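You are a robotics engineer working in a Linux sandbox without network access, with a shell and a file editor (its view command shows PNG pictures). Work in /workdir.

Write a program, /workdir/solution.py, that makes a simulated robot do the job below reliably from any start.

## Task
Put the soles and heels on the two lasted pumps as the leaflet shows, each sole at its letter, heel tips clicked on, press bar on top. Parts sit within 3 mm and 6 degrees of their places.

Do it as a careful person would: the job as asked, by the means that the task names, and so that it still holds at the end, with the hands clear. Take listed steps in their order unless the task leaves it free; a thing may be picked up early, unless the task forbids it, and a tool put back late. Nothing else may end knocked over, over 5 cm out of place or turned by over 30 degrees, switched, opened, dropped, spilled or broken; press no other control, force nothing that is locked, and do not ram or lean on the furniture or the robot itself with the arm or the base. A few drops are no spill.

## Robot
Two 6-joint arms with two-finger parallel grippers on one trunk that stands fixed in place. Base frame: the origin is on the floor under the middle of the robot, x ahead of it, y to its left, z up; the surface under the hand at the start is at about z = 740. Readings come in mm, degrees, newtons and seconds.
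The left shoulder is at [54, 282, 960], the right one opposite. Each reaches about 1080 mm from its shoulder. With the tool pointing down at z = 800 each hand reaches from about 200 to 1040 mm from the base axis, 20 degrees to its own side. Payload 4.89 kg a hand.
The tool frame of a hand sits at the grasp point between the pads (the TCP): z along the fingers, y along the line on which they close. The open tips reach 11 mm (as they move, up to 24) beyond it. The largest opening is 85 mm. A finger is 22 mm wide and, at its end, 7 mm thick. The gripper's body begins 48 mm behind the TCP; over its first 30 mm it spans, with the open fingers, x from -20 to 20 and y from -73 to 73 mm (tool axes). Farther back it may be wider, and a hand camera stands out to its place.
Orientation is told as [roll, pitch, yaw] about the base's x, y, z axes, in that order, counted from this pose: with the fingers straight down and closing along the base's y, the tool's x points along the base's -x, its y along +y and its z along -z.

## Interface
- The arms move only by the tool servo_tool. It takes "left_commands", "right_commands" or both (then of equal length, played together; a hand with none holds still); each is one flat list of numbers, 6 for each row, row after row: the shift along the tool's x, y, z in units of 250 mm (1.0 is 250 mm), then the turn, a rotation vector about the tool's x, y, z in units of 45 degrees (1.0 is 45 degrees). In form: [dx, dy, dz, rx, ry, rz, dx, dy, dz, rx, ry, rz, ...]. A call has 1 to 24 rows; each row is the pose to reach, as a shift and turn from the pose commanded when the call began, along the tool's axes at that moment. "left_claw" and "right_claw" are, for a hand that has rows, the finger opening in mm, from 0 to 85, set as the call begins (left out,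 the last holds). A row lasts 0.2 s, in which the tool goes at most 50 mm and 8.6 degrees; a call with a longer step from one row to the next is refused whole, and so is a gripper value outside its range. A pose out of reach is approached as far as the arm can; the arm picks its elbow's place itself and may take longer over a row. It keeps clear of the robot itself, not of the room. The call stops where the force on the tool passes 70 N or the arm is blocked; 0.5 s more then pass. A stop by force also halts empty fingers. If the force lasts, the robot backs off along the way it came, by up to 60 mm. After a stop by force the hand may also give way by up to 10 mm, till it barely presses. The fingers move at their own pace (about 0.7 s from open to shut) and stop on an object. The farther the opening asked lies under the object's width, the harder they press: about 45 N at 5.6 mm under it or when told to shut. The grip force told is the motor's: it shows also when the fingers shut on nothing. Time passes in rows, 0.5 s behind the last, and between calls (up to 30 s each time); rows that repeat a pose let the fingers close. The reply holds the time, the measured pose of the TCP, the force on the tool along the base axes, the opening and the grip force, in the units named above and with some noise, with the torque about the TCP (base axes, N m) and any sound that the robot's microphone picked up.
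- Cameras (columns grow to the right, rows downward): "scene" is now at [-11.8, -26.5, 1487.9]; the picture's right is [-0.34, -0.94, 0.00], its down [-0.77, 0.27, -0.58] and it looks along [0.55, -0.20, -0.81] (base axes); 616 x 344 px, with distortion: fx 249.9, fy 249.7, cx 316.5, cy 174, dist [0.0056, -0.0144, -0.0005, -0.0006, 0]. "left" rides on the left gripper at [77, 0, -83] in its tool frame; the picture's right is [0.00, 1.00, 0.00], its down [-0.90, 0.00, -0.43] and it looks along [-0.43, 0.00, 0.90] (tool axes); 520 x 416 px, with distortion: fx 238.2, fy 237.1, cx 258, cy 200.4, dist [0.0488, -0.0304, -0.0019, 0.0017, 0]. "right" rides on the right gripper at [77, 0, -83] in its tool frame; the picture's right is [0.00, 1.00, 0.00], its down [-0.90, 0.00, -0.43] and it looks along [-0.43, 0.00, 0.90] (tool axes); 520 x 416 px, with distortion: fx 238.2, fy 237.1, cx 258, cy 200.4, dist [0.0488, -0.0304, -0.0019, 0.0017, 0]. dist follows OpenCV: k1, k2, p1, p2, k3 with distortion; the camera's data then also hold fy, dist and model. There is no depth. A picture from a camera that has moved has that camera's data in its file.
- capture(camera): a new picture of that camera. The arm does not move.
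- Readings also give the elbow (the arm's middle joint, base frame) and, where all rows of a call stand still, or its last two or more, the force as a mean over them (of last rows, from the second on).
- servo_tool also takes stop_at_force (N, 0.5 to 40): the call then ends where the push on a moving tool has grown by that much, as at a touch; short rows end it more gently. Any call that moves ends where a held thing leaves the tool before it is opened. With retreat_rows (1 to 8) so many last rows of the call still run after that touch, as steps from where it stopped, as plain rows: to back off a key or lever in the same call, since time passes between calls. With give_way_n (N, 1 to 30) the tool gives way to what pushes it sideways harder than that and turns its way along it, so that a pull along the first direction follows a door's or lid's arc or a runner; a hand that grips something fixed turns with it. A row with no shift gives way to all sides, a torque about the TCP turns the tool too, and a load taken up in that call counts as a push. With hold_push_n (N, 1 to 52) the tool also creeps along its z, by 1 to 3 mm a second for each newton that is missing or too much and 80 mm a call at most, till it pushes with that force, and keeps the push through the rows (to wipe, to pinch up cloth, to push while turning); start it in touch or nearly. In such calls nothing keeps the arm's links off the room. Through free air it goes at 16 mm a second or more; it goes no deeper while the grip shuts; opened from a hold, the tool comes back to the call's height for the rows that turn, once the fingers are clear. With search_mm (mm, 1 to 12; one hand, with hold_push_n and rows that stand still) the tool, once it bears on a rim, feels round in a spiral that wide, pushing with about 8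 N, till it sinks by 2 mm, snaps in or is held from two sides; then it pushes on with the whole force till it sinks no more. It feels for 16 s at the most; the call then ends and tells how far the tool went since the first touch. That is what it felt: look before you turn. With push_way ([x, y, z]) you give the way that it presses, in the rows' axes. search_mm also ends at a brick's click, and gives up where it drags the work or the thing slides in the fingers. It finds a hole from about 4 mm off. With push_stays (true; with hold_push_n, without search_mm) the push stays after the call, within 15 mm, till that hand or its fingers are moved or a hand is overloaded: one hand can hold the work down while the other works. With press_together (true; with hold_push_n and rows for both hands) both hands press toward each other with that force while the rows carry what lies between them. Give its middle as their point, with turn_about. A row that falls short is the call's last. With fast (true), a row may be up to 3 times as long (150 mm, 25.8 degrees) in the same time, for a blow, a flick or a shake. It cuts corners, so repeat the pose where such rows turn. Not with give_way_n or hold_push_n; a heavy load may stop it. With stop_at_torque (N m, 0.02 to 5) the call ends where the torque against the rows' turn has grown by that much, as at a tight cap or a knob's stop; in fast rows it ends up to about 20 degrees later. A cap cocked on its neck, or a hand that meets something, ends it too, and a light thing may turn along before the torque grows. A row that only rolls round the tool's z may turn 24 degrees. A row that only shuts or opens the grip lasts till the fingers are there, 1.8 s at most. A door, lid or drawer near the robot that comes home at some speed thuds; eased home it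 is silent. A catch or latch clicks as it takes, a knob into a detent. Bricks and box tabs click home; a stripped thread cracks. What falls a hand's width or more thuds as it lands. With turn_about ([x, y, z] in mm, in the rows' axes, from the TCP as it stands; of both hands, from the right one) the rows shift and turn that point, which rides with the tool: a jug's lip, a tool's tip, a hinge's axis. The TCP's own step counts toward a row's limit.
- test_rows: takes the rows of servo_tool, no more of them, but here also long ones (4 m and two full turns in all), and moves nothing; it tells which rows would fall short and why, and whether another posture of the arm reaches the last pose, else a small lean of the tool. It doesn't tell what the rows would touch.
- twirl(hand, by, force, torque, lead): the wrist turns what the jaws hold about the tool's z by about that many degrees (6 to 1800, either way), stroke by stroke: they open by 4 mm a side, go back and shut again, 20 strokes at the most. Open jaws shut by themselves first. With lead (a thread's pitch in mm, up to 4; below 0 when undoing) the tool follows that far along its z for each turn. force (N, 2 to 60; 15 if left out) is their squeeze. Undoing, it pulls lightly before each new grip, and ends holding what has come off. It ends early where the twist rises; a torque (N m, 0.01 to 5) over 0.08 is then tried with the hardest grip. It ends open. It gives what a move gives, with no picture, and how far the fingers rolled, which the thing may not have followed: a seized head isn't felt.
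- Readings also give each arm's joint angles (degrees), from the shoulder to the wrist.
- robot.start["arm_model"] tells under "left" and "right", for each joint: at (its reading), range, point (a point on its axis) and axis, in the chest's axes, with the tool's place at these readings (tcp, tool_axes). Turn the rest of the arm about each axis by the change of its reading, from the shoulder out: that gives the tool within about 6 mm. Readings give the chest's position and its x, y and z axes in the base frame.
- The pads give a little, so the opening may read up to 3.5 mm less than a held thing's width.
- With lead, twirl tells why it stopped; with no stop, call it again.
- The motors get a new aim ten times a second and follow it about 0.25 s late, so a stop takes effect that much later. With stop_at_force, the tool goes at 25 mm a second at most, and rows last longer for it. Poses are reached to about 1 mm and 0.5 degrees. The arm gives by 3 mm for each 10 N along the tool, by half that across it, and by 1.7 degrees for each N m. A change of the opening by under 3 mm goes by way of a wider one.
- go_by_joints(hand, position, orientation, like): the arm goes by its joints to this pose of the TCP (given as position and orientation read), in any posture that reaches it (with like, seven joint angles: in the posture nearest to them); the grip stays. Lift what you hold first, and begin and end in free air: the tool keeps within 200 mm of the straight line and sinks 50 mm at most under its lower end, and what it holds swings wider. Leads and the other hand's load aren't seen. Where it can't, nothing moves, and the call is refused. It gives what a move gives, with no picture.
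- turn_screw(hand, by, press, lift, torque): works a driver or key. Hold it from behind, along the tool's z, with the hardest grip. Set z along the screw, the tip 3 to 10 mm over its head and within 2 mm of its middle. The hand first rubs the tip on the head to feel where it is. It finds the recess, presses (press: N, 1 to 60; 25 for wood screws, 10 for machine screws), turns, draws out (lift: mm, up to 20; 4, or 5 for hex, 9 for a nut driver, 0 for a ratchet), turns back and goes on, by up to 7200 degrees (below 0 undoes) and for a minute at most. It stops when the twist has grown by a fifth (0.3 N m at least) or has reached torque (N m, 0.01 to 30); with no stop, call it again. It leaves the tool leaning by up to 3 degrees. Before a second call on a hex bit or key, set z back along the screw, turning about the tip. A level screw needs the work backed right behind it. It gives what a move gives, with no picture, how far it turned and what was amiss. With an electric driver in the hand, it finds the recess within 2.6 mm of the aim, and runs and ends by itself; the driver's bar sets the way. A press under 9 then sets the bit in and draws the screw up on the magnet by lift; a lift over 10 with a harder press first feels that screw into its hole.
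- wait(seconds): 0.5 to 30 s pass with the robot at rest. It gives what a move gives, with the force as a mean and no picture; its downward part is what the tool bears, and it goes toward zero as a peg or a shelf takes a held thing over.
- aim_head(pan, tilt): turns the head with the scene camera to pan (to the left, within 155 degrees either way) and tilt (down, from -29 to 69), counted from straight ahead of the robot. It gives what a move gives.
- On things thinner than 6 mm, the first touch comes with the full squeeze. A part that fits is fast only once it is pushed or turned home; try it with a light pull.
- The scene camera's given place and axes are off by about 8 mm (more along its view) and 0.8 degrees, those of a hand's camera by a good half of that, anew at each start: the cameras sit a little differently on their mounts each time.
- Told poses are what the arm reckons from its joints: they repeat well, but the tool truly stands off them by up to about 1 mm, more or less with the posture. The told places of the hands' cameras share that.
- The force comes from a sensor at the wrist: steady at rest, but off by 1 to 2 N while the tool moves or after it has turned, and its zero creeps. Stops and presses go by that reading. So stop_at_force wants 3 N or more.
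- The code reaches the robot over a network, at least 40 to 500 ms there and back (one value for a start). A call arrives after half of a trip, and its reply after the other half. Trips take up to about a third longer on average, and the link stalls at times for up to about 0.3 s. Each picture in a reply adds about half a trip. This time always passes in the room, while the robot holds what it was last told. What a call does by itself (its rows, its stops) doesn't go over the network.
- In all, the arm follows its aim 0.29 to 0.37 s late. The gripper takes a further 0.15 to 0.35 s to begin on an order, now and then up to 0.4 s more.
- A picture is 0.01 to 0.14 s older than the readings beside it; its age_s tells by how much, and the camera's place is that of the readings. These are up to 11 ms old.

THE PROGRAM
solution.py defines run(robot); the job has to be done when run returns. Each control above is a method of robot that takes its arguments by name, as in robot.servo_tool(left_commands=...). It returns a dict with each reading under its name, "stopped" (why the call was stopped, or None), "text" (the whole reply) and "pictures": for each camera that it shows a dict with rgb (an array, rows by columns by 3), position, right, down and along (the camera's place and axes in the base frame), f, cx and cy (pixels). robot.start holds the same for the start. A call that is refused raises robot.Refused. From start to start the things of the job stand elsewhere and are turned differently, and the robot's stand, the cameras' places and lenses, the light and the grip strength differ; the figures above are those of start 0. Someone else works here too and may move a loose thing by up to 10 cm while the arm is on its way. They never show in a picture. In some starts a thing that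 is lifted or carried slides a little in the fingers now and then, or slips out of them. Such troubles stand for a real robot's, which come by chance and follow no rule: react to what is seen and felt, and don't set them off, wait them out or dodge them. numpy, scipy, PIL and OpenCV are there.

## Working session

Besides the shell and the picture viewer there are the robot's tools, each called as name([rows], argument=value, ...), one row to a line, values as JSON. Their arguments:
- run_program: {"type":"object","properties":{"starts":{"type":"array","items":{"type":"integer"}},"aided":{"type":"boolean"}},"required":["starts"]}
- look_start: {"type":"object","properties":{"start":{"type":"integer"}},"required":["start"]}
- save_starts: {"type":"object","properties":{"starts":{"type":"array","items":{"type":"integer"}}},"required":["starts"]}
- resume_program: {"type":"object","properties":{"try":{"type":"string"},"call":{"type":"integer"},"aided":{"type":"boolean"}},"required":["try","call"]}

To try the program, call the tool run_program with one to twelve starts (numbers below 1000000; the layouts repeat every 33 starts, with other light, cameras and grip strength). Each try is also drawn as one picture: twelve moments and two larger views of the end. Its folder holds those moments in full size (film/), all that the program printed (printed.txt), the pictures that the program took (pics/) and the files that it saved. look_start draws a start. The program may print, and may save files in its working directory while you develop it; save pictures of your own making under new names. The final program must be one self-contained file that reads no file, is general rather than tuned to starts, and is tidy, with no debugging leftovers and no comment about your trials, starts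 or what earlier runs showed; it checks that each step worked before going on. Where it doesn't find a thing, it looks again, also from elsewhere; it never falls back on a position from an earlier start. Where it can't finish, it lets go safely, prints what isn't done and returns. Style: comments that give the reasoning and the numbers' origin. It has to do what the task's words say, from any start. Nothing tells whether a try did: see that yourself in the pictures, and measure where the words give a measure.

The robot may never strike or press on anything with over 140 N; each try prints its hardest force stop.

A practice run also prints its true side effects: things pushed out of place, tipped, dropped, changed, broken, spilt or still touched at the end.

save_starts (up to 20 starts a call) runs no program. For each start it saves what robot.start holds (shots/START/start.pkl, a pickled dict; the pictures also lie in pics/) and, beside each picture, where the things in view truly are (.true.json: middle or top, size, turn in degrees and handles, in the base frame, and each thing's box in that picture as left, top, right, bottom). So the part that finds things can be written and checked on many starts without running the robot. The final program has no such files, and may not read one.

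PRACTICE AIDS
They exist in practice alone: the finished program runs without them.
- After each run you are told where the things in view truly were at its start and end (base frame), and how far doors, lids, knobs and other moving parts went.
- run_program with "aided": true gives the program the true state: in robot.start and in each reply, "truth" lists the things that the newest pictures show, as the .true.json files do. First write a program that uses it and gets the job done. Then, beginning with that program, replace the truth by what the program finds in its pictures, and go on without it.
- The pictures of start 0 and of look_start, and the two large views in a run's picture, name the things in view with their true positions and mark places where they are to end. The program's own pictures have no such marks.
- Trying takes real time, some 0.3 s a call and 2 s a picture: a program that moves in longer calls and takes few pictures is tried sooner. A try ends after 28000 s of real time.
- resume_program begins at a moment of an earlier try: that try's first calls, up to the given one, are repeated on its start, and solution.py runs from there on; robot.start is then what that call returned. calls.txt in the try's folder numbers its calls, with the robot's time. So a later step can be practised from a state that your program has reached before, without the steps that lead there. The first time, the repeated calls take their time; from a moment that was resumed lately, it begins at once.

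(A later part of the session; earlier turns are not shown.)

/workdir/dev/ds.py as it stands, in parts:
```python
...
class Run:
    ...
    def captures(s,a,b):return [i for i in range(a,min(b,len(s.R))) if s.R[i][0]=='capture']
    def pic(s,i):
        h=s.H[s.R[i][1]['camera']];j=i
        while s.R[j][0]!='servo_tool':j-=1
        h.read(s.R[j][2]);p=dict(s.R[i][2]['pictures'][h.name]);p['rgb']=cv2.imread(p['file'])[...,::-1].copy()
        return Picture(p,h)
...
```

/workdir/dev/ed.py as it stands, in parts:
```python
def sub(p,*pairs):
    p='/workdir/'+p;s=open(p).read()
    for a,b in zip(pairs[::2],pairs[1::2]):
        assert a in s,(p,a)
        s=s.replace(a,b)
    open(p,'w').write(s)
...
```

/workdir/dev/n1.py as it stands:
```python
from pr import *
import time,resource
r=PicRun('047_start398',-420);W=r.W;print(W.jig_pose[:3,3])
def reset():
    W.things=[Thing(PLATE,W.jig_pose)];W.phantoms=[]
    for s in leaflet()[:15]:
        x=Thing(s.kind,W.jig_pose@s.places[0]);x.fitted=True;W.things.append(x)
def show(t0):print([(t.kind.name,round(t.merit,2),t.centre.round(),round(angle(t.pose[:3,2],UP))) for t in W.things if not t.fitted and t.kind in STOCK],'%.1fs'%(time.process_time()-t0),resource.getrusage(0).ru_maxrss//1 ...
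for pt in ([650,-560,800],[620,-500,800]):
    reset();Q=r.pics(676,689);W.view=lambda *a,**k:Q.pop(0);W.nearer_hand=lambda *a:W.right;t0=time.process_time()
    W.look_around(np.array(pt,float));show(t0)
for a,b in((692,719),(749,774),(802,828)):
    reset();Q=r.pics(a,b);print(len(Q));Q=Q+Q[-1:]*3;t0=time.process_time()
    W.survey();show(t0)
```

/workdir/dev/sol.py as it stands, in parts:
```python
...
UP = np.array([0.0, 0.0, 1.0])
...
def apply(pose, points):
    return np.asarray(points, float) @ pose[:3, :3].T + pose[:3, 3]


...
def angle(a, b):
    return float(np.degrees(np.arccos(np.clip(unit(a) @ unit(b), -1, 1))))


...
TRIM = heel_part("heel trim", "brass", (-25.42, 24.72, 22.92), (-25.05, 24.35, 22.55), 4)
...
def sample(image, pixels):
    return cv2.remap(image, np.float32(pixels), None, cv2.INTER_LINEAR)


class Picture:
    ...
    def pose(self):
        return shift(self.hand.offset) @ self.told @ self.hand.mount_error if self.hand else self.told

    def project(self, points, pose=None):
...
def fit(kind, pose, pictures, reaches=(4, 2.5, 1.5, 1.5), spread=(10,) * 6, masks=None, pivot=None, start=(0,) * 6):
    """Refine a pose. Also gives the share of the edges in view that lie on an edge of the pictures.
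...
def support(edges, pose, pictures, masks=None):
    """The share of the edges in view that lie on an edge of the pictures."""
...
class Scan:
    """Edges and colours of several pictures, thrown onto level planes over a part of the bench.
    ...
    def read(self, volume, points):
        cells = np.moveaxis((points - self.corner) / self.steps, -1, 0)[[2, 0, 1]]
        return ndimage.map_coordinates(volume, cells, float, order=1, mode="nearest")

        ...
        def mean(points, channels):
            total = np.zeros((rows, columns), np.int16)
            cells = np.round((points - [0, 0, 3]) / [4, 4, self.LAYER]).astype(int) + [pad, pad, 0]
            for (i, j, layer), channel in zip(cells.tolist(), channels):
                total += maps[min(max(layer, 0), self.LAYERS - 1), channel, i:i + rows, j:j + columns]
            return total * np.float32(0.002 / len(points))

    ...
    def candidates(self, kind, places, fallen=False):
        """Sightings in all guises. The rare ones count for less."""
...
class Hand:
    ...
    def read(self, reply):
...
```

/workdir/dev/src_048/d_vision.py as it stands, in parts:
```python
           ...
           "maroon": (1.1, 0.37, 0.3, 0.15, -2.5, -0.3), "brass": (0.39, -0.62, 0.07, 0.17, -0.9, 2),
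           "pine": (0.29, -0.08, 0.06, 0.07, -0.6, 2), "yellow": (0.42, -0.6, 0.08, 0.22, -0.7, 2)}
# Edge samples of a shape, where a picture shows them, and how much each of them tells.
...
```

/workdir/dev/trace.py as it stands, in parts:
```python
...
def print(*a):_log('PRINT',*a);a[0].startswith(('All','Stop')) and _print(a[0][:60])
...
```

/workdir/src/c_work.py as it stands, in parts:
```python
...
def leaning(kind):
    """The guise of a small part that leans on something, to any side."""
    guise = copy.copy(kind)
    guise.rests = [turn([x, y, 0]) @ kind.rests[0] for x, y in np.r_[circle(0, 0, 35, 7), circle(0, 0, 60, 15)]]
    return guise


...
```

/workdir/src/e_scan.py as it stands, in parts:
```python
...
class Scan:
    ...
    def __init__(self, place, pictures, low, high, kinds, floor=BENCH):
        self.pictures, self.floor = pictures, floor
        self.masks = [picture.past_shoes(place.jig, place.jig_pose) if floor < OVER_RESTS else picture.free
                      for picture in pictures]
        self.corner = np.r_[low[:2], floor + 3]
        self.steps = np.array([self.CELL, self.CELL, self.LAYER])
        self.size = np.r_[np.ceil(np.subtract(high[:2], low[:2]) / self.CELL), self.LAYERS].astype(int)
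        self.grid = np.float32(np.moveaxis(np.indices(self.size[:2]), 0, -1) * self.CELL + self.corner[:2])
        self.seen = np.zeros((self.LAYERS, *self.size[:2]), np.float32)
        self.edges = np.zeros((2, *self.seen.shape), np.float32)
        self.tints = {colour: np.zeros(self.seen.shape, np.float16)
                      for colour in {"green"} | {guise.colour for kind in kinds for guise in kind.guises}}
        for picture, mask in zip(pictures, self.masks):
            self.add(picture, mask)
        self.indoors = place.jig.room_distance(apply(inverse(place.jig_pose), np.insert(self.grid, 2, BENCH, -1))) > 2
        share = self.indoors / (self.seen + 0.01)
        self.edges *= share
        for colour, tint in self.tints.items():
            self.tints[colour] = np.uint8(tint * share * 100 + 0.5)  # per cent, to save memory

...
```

```bash
cd /workdir; for d in runs/049_*; do echo; echo "== $d"; grep -E "DROPTEST|RECOVERED|GAVEUP|PRINT| around |RAKE|NOSETUP| close | pick |VERDICT|STEP|survey" $d/log.txt | awk '/STEP/{on=0;k=$3" "$4} /DROPTEST|NOSETUP|setup/{printf "\n";on=1} on{ if($2=="around"||$2=="survey"){s=$1" "$2;n=split($0,a,"|");for(i=1;i<=n;i++)if(index(a[i],k))s=s substr(a[i],index(a[i],k)+length(k));printf "%s ; ",s} else if($2=="pick"){printf "pick %s %s ; ",$4,$14} else printf "%s ; ", substr($0,1,85)}' | sed -E 's/DROPTEST ([a-z]+ [a-z]+) on pump R/DROP \1/g; s/RECOVERED [a-z]+ [a-z]+ on pump R/OK/g; s/PRINT [a-z]+ [a-z]+ on pump R://g; s/  +/ /g; s/true\([^)]*\)y[-0-9]*/T/g; s/heel //g' | cut -c1-800; done
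```

```text
== runs/049_start324

67 DROP cork filler (627 55 765) ; 74 around 0.74(629 53 762)h-85 t61 ; 78 close r cork filler 0.85(629 53 762)h-85 t59 T t60 ; 78 VERDICT None cork filler 0.85(629 53 762)h-85 t59 ; pick c2.5 w46/62 ; 96 close r cork filler 0.95(420 61 742)h99 t0 T t0 ; 96 OK ; 
114 DROP block (360 120 766) ; 121 around 0.72(360 120 765)h178 t98 ; 125 close r block 0.83(360 120 764)h-179 t98 T t98 ; pick c5.7 w16/32 ; 133 the right hand did not get there: stopped in row 24 ( ; 142 around 0.94(340 127 747)h153 t1 ; 146 close r block 0.94(340 127 748)h153 t0 T t0 ; 146 OK ; 
163 DROP lift (330 -510 764) ; 170 around 0.85(470 -400 770)h-105 t89 ; 176 close r None ; 182 around 0.79(335 -507 769)h-135 t97 ; 182 the lift is not where it was seen ; 186 close r lift 0.77(330 -509 763)h-133 t96 T t96 ; pick c6.3 w12/28 ; 204 close r lift 0.99(400 -365 746)h60 t1 T t0 ; 204 OK ; 204 PRINT All parts are on. ; 

== runs/049_start327

70 DROP tip (619 119 766) ; 77 around ; 103 survey 0.64(619 120 767)h-88 t59 ; 115 around ; 119 close r left outsole 0.87(642 42 774)h0 t0 T t0 ; pick c0.5 w45/61 ; 138 around ; 142 close r right outsole 0.93(616 -389 755)h81 t9 T t10 ; pick c4.2 w73/85 ; 161 around ; 161 no tip is to be seen ; 188 survey 0.67(619 119 766)h-88 t60 ; 192 close r tip 0.76(619 119 766)h-89 t59 ; pick c4.1 w47/63 ; 199 GAVEUP tip on pump R ; 
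221 DROP block (330 -420 766) ; 228 around 0.70(330 -420 765)h178 t98 ; 232 close r block 0.72(330 -420 764)h-178 t98 T t98 ; pick c7.0 w16/32 ; 250 close r block 0.91(401 -418 748)h-100 t0 T t0 ; 250 OK ; 
250 NOSETUP ; 250 PRINT All parts are on. ; 

== runs/049_start328

70 DROP trim (620 -31 766) ; 77 around ; 105 survey 0.50(605 182 804)h93 t37 ; 117 around ; 121 close r left outsole 0.83(642 -108 774)h0 t0 T t0 ; pick c0.5 w45/61 ; 128 the left outsole slipped out ; 137 around ; 143 close r None ; 149 around ; 149 the trim is not where it was seen ; 178 survey 0.75(602 182 788)h87 t34 ; 185 close r None ; 191 around ; 191 the trim is not where it was seen ; 191 GAVEUP trim on pump R ; 
208 DROP block (480 -510 764) ; 215 around 0.68(480 -511 763)h137 t99 ; 219 close r block 0.75(480 -510 762)h137 t99 T t99 ; pick c3.2 w16/32 ; 238 close r block 0.84(457 -510 748)h-43 t1 T t0 ; 238 OK ; 
254 DROP lift (360 -570 764) ; 261 around 0.66(359 -569 764)h-178 t96 ; 265 close r lift 0.81(359 -570 763)h-174 t96 T t96 ; pick c5.6 w12/28 ; 284 close r lift 0.96(321 99 746)h-119 t0 T t0 ; 284 OK ; 284 PRINT All parts are on. ; 

== runs/049_start330

69 DROP grip pad (664 151 765) ; 77 around 0.67(665 149 763)h-78 t58 ; 81 close r grip pad 0.74(665 150 763)h-78 t59 T t59 ; 81 PRINT Nothing shows which face of the grip pad is up; it is used as it lies. ; 81 VERDICT False grip pad 0.74(665 150 763)h-78 t59 ; pick c2.4 w46/62 ; 99 close r grip pad 0.94(339 140 742)h101 t0 T t0 ; 99 OK ; 
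117 DROP block (330 -330 764) ; 124 around 0.67(330 -330 764)h-0 t99 ; 128 close r block 0.79(330 -330 764)h-0 t99 T t99 ; pick c3.9 w16/32 ; 146 close r block 0.90(364 -251 748)h168 t1 T t0 ; 146 OK ; 
146 NOSETUP ; 146 PRINT All parts are on. ; 

== runs/049_start334

68 DROP tip (620 89 768) ; 75 around 0.70(621 88 768)h-1 t60 ; 81 close l tip 0.85(621 88 767)h-1 t60 ; pick c1.2 w42/58 ; 98 close r tip 0.95(420 160 745)h160 t0 ; 98 OK ; 
115 DROP block (360 -510 766) ; 122 around 0.71(359 -510 766)h179 t98 ; 126 close r block 0.79(360 -510 765)h179 t98 T t98 ; pick c5.7 w16/32 ; 134 the right hand did not get there: stopped in row 10 ( ; 143 around 0.85(422 -470 748)h156 t179 ; 147 close r block 0.78(422 -470 747)h156 t178 T t180 ; 151 close r block 0.79(423 -470 747)h156 t180 T t180 ; pick c15.0 w51/67 ; 168 close r block 0.79(400 -381 748)h40 t178 T t180 ; 172 close r block 0.81(400 -381 748)h40 t179 T t180 ; 180 close l block 0.82(401 -381 746)h40 t179 T t180 ; pick c16.0 w55/71 ; 198 close r block 0.92(346 254 748)h160 t1 T t0 ; 198 OK ; 
216 DROP lift (360 -360 762) ; 224 around 0.74(360 -360 762)h1 t97 ; 228 close r lift 0.83(360 -360 762)h1 t97 T t97 ; pick c3.8 w12/28 ; 247 close r lift 0.97(318 -158 746)h-176 t1 T t0 ; 247 OK ; 247 PRINT All parts are on. ; 

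== runs/049_start335

70 DROP trim (711 -30 769) ; 77 around ; 105 survey 0.52(604 192 777)h-177 t37 ; 117 around ; 121 close r left outsole 0.87(737 -106 775)h2 t0 T t0 ; pick c2.0 w45/61 ; 141 around ; 146 close r right outsole 0.91(689 -543 775)h13 t0 T t0 ; pick c0.5 w45/61 ; 167 around ; 173 close r None ; 179 around ; 179 the trim is not where it was seen ; 179 GAVEUP trim on pump R ; 
179 NOSETUP ; 
195 DROP lift (330 -480 762) ; 203 around 0.72(330 -482 761)h180 t96 ; 207 close r lift 0.77(330 -481 762)h180 t97 T t97 ; pick c5.1 w12/28 ; 226 close r lift 0.95(398 -482 746)h-24 t0 T t0 ; 226 OK ; 226 PRINT All parts are on. ; 

== runs/049_start398

70 DROP cork filler (725 -81 767) ; 77 around 0.70(726 -84 768)h-155 t60 ; 81 close r cork filler 0.73(726 -84 768)h-154 t61 T t61 ; 81 VERDICT None cork filler 0.73(726 -84 768)h-154 t61 ; pick c6.2 w40/56 ; 98 close r cork filler 0.95(460 -200 742)h-100 t0 T t0 ; 98 OK ; 
115 DROP block (330 -240 764) ; 122 around 0.71(330 -246 764)h1 t99 ; 126 close r block 0.76(330 -246 764)h1 t99 T t99 ; pick c3.2 w16/32 ; 144 close r block 0.88(341 -200 749)h143 t0 T t0 ; 144 OK ; 
163 DROP lift (360 90 762) ; 171 around 0.68(361 89 762)h0 t96 ; 175 close r lift 0.80(361 89 763)h0 t97 T t97 ; pick c3.1 w12/28 ; 194 close r lift 0.98(362 101 746)h162 t0 T t0 ; 194 OK ; 194 PRINT All parts are on. ; 
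```

```bash
cd /workdir/dev; cat > n9.py <<'E'
from ds import *
rows=[]
for d,k,c,a,b in (('049_start328',TRIM,[620,-31,767],70,78),('049_start335',TRIM,[711,-22,768],70,78)):
    r=Run(d);row=[];C=r.captures(a,b)[:3];c=np.array(c,float);pics=[r.pic(i) for i in C]
    for p in pics:
        u=p.project(c[None])[0];s=240*55/np.linalg.norm(p.pose[:3,3]-c)
        M=np.array([[120/s,0,120-u[0]*120/s],[0,120/s,120-u[1]*120/s]]);row.append(cv2.warpAffine(p.rgb,M,(240,240),flags=cv2.INTER_CUBIC))
    rows.append(np.hstack(row));S=Scan(r.W,pics,c-65,c+65,[k])
    for t in S.candidates(k,4,True)[:3]:
        print(d,'merit %.2f e%.0f t%.0f share %.2f marks %.2f colour %.2f'%(t.merit,np.linalg.norm(t.centre-c),angle(t.pose[:3,2],UP),fit(k,t.pose,pics,(1.5,))[1],support(k.marks,t.pose,pics),S.read(S.tints[k.colour],apply(t.pose,k.face)).mean()/100))
cv2.imwrite('a.png',np.hstack(rows)[...,::-1])
E
OMP_NUM_THREADS=1 timeout 300 python n9.py
```

```text
049_start328 merit 0.39 e1 t60 share 0.88 marks 0.95 colour 0.22
049_start328 merit 0.39 e1 t60 share 0.88 marks 0.95 colour 0.22
049_start328 merit 0.39 e1 t60 share 0.88 marks 0.95 colour 0.22
049_start335 merit 0.78 e74 t1 share 0.91 marks 0.96 colour 0.99
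049_start335 merit 0.49 e8 t58 share 0.85 marks 0.96 colour 0.37
049_start335 merit 0.49 e8 t58 share 0.85 marks 0.96 colour 0.37
```

View /workdir/dev/a.png

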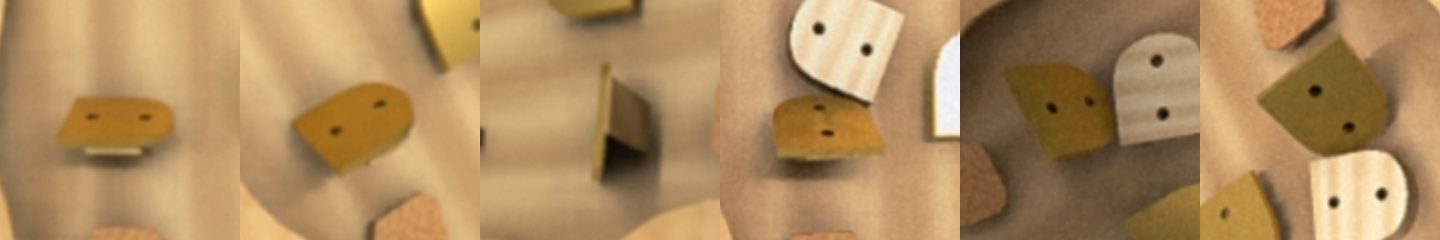

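```bash
cd /workdir/dev; cat >> n9.py <<'E'
E
python - <<'E'
s=open('n9.py').read()
s=s.replace("cv2.imwrite('a.png'","""    for p in pics:
        v=np.log((np.median(sample(p.rgb,p.project(apply(t.pose,k.face))[None])[0],0)+2)/np.median(p.hand.greens,0));print('   ',np.round([v[0]-v[1],v[2]-v[1],v[1]],2))
cv2.imwrite('a.png'""")
open('n9.py','w').write(s)
E
OMP_NUM_THREADS=1 timeout 300 python n9.py
```

```text
049_start328 merit 0.39 e1 t60 share 0.88 marks 0.95 colour 0.22
049_start328 merit 0.39 e1 t60 share 0.88 marks 0.95 colour 0.22
049_start328 merit 0.39 e1 t60 share 0.88 marks 0.95 colour 0.22
    [ 0.58 -0.9  -0.03]
    [ 0.56 -1.1  -0.05]
    [ 0.41 -0.38  0.12]
049_start335 merit 0.78 e74 t1 share 0.91 marks 0.96 colour 0.99
049_start335 merit 0.49 e8 t58 share 0.85 marks 0.96 colour 0.37
049_start335 merit 0.49 e8 t58 share 0.85 marks 0.96 colour 0.37
    [ 0.54 -0.84 -0.12]
    [ 0.5  -1.06 -0.46]
    [ 0.41 -0.72 -0.26]
```

```bash
cd /workdir; python - <<'E'
import sys;sys.path.insert(0,'dev')
from ed import *
sub('src/c_work.py','''    """The guise of a small part that leans on something, to any side."""
    guise = copy.copy(kind)
''','''    """The guise of a small part that leans on something, to any side. Brass then looks browner."""
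    guise = copy.copy(kind)
    guise.colour = "bronze" if kind.colour == "brass" else kind.colour
''')
sub('src/d_vision.py','''"yellow": (0.42, -0.6, 0.08, 0.22, -0.7, 2)}''','''"yellow": (0.42, -0.6, 0.08, 0.22, -0.7, 2),
           "bronze": (0.5, -0.88, 0.09, 0.2, -0.9, 2)}''')
sub('src/e_scan.py','''        self.tints = {colour: np.zeros(self.seen.shape, np.float16)
                      for colour in {"green"} | {guise.colour for kind in kinds for guise in kind.guises}}
''','''        colours = {"green"} | {guise.colour for kind in kinds for guise in kind.guises + kind.rare_guises}
        self.tints = {colour: np.zeros(self.seen.shape, np.float16) for colour in colours}
''')
E
./build.sh; awk 'length>120{print FILENAME": "FNR}' solution.py; python -m pyflakes solution.py 2>&1 | head; cd dev; (OMP_NUM_THREADS=1 timeout 100 python n9.py | grep merit > /tmp/o1 &) ; sed -i 's/for a,b in((692,719),(749,774),(802,828))/for a,b in((692,719),)/; s/for pt in (\[650,-560,800\],\[620,-500,800\])/for pt in ([620,-500,800],)/' n1.py; OMP_NUM_THREADS=1 timeout 200 python n1.py; cat /tmp/o1; cd ..; cp solution.py dev/clean_050.py; cp -r src dev/src_050; diff dev/clean_046.py solution.py
```

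```text
python3.13: No module named pyflakes
[ 586.13 -419.87  835.5 ]
[('press bar', np.float64(0.89), array([ 425., -385.,  746.]), 1), ('heel tip', np.float64(0.88), array([ 672., -638.,  794.]), 1)] 26.3s 190 MB
12
[('heel tip', np.float64(0.93), array([ 671., -638.,  794.]), 0), ('press bar', np.float64(0.89), array([ 425., -385.,  746.]), 1)] 27.5s 358 MB
049_start328 merit 0.72 e1 t60 share 0.89 marks 0.95 colour 0.22
049_start328 merit 0.72 e1 t60 share 0.88 marks 0.95 colour 0.22
049_start328 merit 0.72 e1 t60 share 0.88 marks 0.95 colour 0.22
049_start335 merit 0.73 e8 t58 share 0.86 marks 0.96 colour 0.37
049_start335 merit 0.42 e39 t1 share 0.66 marks 1.00 colour 0.35
049_start335 merit 0.42 e39 t1 share 0.64 marks 1.00 colour 0.35
188a189
> OVER_RESTS = BENCH + 60    # the boards' highest rests are 50 mm; what lies higher is on the shoes
245c246,247
<     how it lies on the bare bench. Where it looks different once it has fallen over, it has further `guises`.
---
>     how it lies on the bare bench. Where it looks different once it has fallen over, it has further `guises`;
>     the `rare_guises` are looked for only when a part has gone missing.
251c253
<         self.guises = [self]
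---
>         self.guises, self.rare_guises = [self], []
285a288,303
> def on_side(kind, rest):
>     """The guise of a thick heel part that stands on one of its flat sides, so that another is on top."""
>     guise, rims = copy.copy(kind), kind.edges[:2 * len(kind.rim)]
>     guise.rests, guise.rim = [rest], rims[rims[:, 3] @ rest[2, :3] > 0.3]
>     guise.face, guise.marks = guise.rim[:, 0] + guise.rim[:, 4] / 3, kind.marks[:0]
>     return guise
> 
> 
> def leaning(kind):
>     """The guise of a small part that leans on something, to any side. Brass then looks browner."""
>     guise = copy.copy(kind)
>     guise.colour = "bronze" if kind.colour == "brass" else kind.colour
>     guise.rests = [turn([x, y, 0]) @ kind.rests[0] for x, y in np.r_[circle(0, 0, 35, 7), circle(0, 0, 60, 15)]]
>     return guise
> 
> 
327a346,350
> for small_part in (*THIN, BLOCK, LIFT, TIP):
>     small_part.rare_guises += map(leaning, small_part.guises)
> for thick_part, taper in ((BLOCK, 9), (LIFT, 6)):
>     thick_part.rare_guises += [on_side(thick_part, turn(np.multiply(axis, 90 + taper)))
>                                for axis in ((1, 0, 0), (-1, 0, 0), (0, 1, 0))]
362a386
>         self.steep = 30 < angle(pose[:3, 2], UP) < 150
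499c523,524
<            "pine": (0.29, -0.08, 0.06, 0.07, -0.6, 2), "yellow": (0.42, -0.6, 0.08, 0.22, -0.7, 2)}
---
>            "pine": (0.29, -0.08, 0.06, 0.07, -0.6, 2), "yellow": (0.42, -0.6, 0.08, 0.22, -0.7, 2),
>            "bronze": (0.5, -0.88, 0.09, 0.2, -0.9, 2)}
794a820,823
> def best_first(things):
>     return sorted(things, key=lambda thing: -thing.merit)
> 
> 
805c834
<         self.masks = [picture.past_shoes(place.jig, place.jig_pose) if floor == BENCH else picture.free
---
>         self.masks = [picture.past_shoes(place.jig, place.jig_pose) if floor < OVER_RESTS else picture.free
813,814c842,843
<         self.tints = {colour: np.zeros(self.seen.shape, np.float16)
<                       for colour in {"green"} | {guise.colour for kind in kinds for guise in kind.guises}}
---
>         colours = {"green"} | {guise.colour for kind in kinds for guise in kind.guises + kind.rare_guises}
>         self.tints = {colour: np.zeros(self.seen.shape, np.float16) for colour in colours}
930,932c959,973
<     def candidates(self, kind, places=4):
<         return sorted((thing for guise in kind.guises for thing in self.sightings(guise, places)),
<                       key=lambda thing: -thing.merit)
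---
>     def refit(self, thing):
>         """The planes tell a steep part's tilt only roughly, so its fit begins anew from several tilts."""
>         for step in np.random.default_rng(0).normal(size=(25, 6)) * [1, 1, 1, 7, 7, 7]:
>             rival = self.verify(thing.guise, nudged(thing.pose, step, thing.kind.centre))
>             thing = best_first([thing, rival])[0]
>         return thing
> 
>     def candidates(self, kind, places, fallen=False):
>         """Sightings in all guises. The rare ones count for less."""
>         found = [thing for guise in kind.guises for thing in self.sightings(guise, places)]
>         if fallen and self.floor == BENCH:
>             rare = best_first(thing for guise in kind.rare_guises for thing in self.sightings(guise, places)
>                               if thing.steep)
>             found += [Thing(thing.guise, thing.pose, 0.85 * thing.merit) for thing in map(self.refit, rare[:3])]
>         return best_first(found)
1322c1363,1368
<     def take_stock(self, scans, least=0.35):
---
>     def wanted(self):
>         """The kinds of which not all parts are accounted for."""
>         return [kind for kind, count in STOCK.items()
>                 if sum(thing.kind is kind and (thing.fitted or thing.merit >= SURE) for thing in self.things) < count]
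> 
>     def take_stock(self, scans, least, fallen):
1326,1327c1372
<         wanted = [kind for kind in STOCK if sum(thing.kind is kind for thing in self.things) < STOCK[kind]]
<         for new in (thing for scan in scans for kind in wanted for thing in scan.candidates(kind)):
---
>         for new in (thing for scan in scans for kind in self.wanted() for thing in scan.candidates(kind, 4, fallen)):
1331c1376
<         for new in sorted(found, key=lambda thing: -thing.merit):
---
>         for new in best_first(found):
1335a1381,1384
>     def scans(self, pictures, area, heights):
>         """Scans from these heights over the bench; each finds what lies up to 20 mm higher."""
>         return (Scan(self, pictures, *area, self.wanted(), BENCH + height) for height in heights)
> 
1339c1388,1389
<         scatter = 50 if self.things else 0
---
>         again = bool(self.things)  # then a part is missing, and may have fallen on top of something
>         scatter = 50 if again else 0
1346,1347c1396,1397
<         scan = Scan(self, pictures, self.jig_pose[:2, 3] - [390, 490], self.jig_pose[:2, 3] + [420, 640],
<                     [*STOCK, *BOARDS.values()])
---
>         area = self.jig_pose[:2, 3] + [[-390, -490], [420, 640]]
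>         scan = Scan(self, pictures, *area, [*STOCK, *BOARDS.values()])
1354c1404
<         self.take_stock([scan])
---
>         self.take_stock(itertools.chain([scan], self.scans(pictures, area, (21, 42) * again)), 0.35, again)
1366c1416
<         scans = []
---
>         on_jig = []
1370,1371c1420
<             scans = [Scan(self, higher, middle - 220, middle + 220, STOCK, BENCH + SEAT + height)
<                      for height in (-24, -3, 18, 39)]
---
>             on_jig = self.scans(higher, (middle - 220, middle + 220), SEAT + np.array([-24, -3, 18, 39]))
1375c1424,1425
<         self.take_stock([Scan(self, pictures, point - 250, point + 250, STOCK)] + scans, 0.5)
---
>         on_bench = self.scans(pictures, (point - 250, point + 250), (0, 21, 42))
>         self.take_stock(itertools.chain(on_bench, on_jig), 0.5, True)
1379c1429
<         return thing.centre[2] > BENCH + 60  # the boards' highest rests are 50 mm
---
>         return thing.centre[2] > OVER_RESTS
1384c1434
<         floor = thing.low[2] - 3 if self.on_shoes(thing) else BENCH
---
>         floor = thing.low[2] - 3 if self.on_shoes(thing) or thing.low[2] > BENCH + 20 else BENCH
1391c1441,1443
<             found = [new for new in scan.candidates(kind, 2) + [expected]
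---
>             if thing.guise in kind.rare_guises:
>                 expected = scan.refit(expected)
>             found = [new for new in scan.candidates(kind, 2, thing.steep) + [expected]
1435c1487
<             pictures = self.fly_over(thing)
---
>             pictures = [] if thing.steep else self.fly_over(thing)
1492,1495c1544,1547
<     others = [(askew(kind, a), 22 if thing.on_back else 7) for a in (-68, -45, -22, 22, 45, 68)] * only_to_move
<     if kind in (CORK, PAD):
<         return [(lengthwise(kind), 0), (across(kind, -10), 4)] + others
<     return [(across(kind, 8), 0), (lengthwise(kind), 2.5)] + others
---
>     others = [(askew(kind, a), 22 if thing.on_back else 7) for a in (-68, -45, -22, 22, 45, 68)]
>     sites = ([(lengthwise(kind), 0), (across(kind, -10), 4)] if kind in (CORK, PAD)
>              else [(across(kind, 8), 0), (lengthwise(kind), 2.5)])
>     return sites + (others + by_faces(sites) * thing.steep) * only_to_move
```

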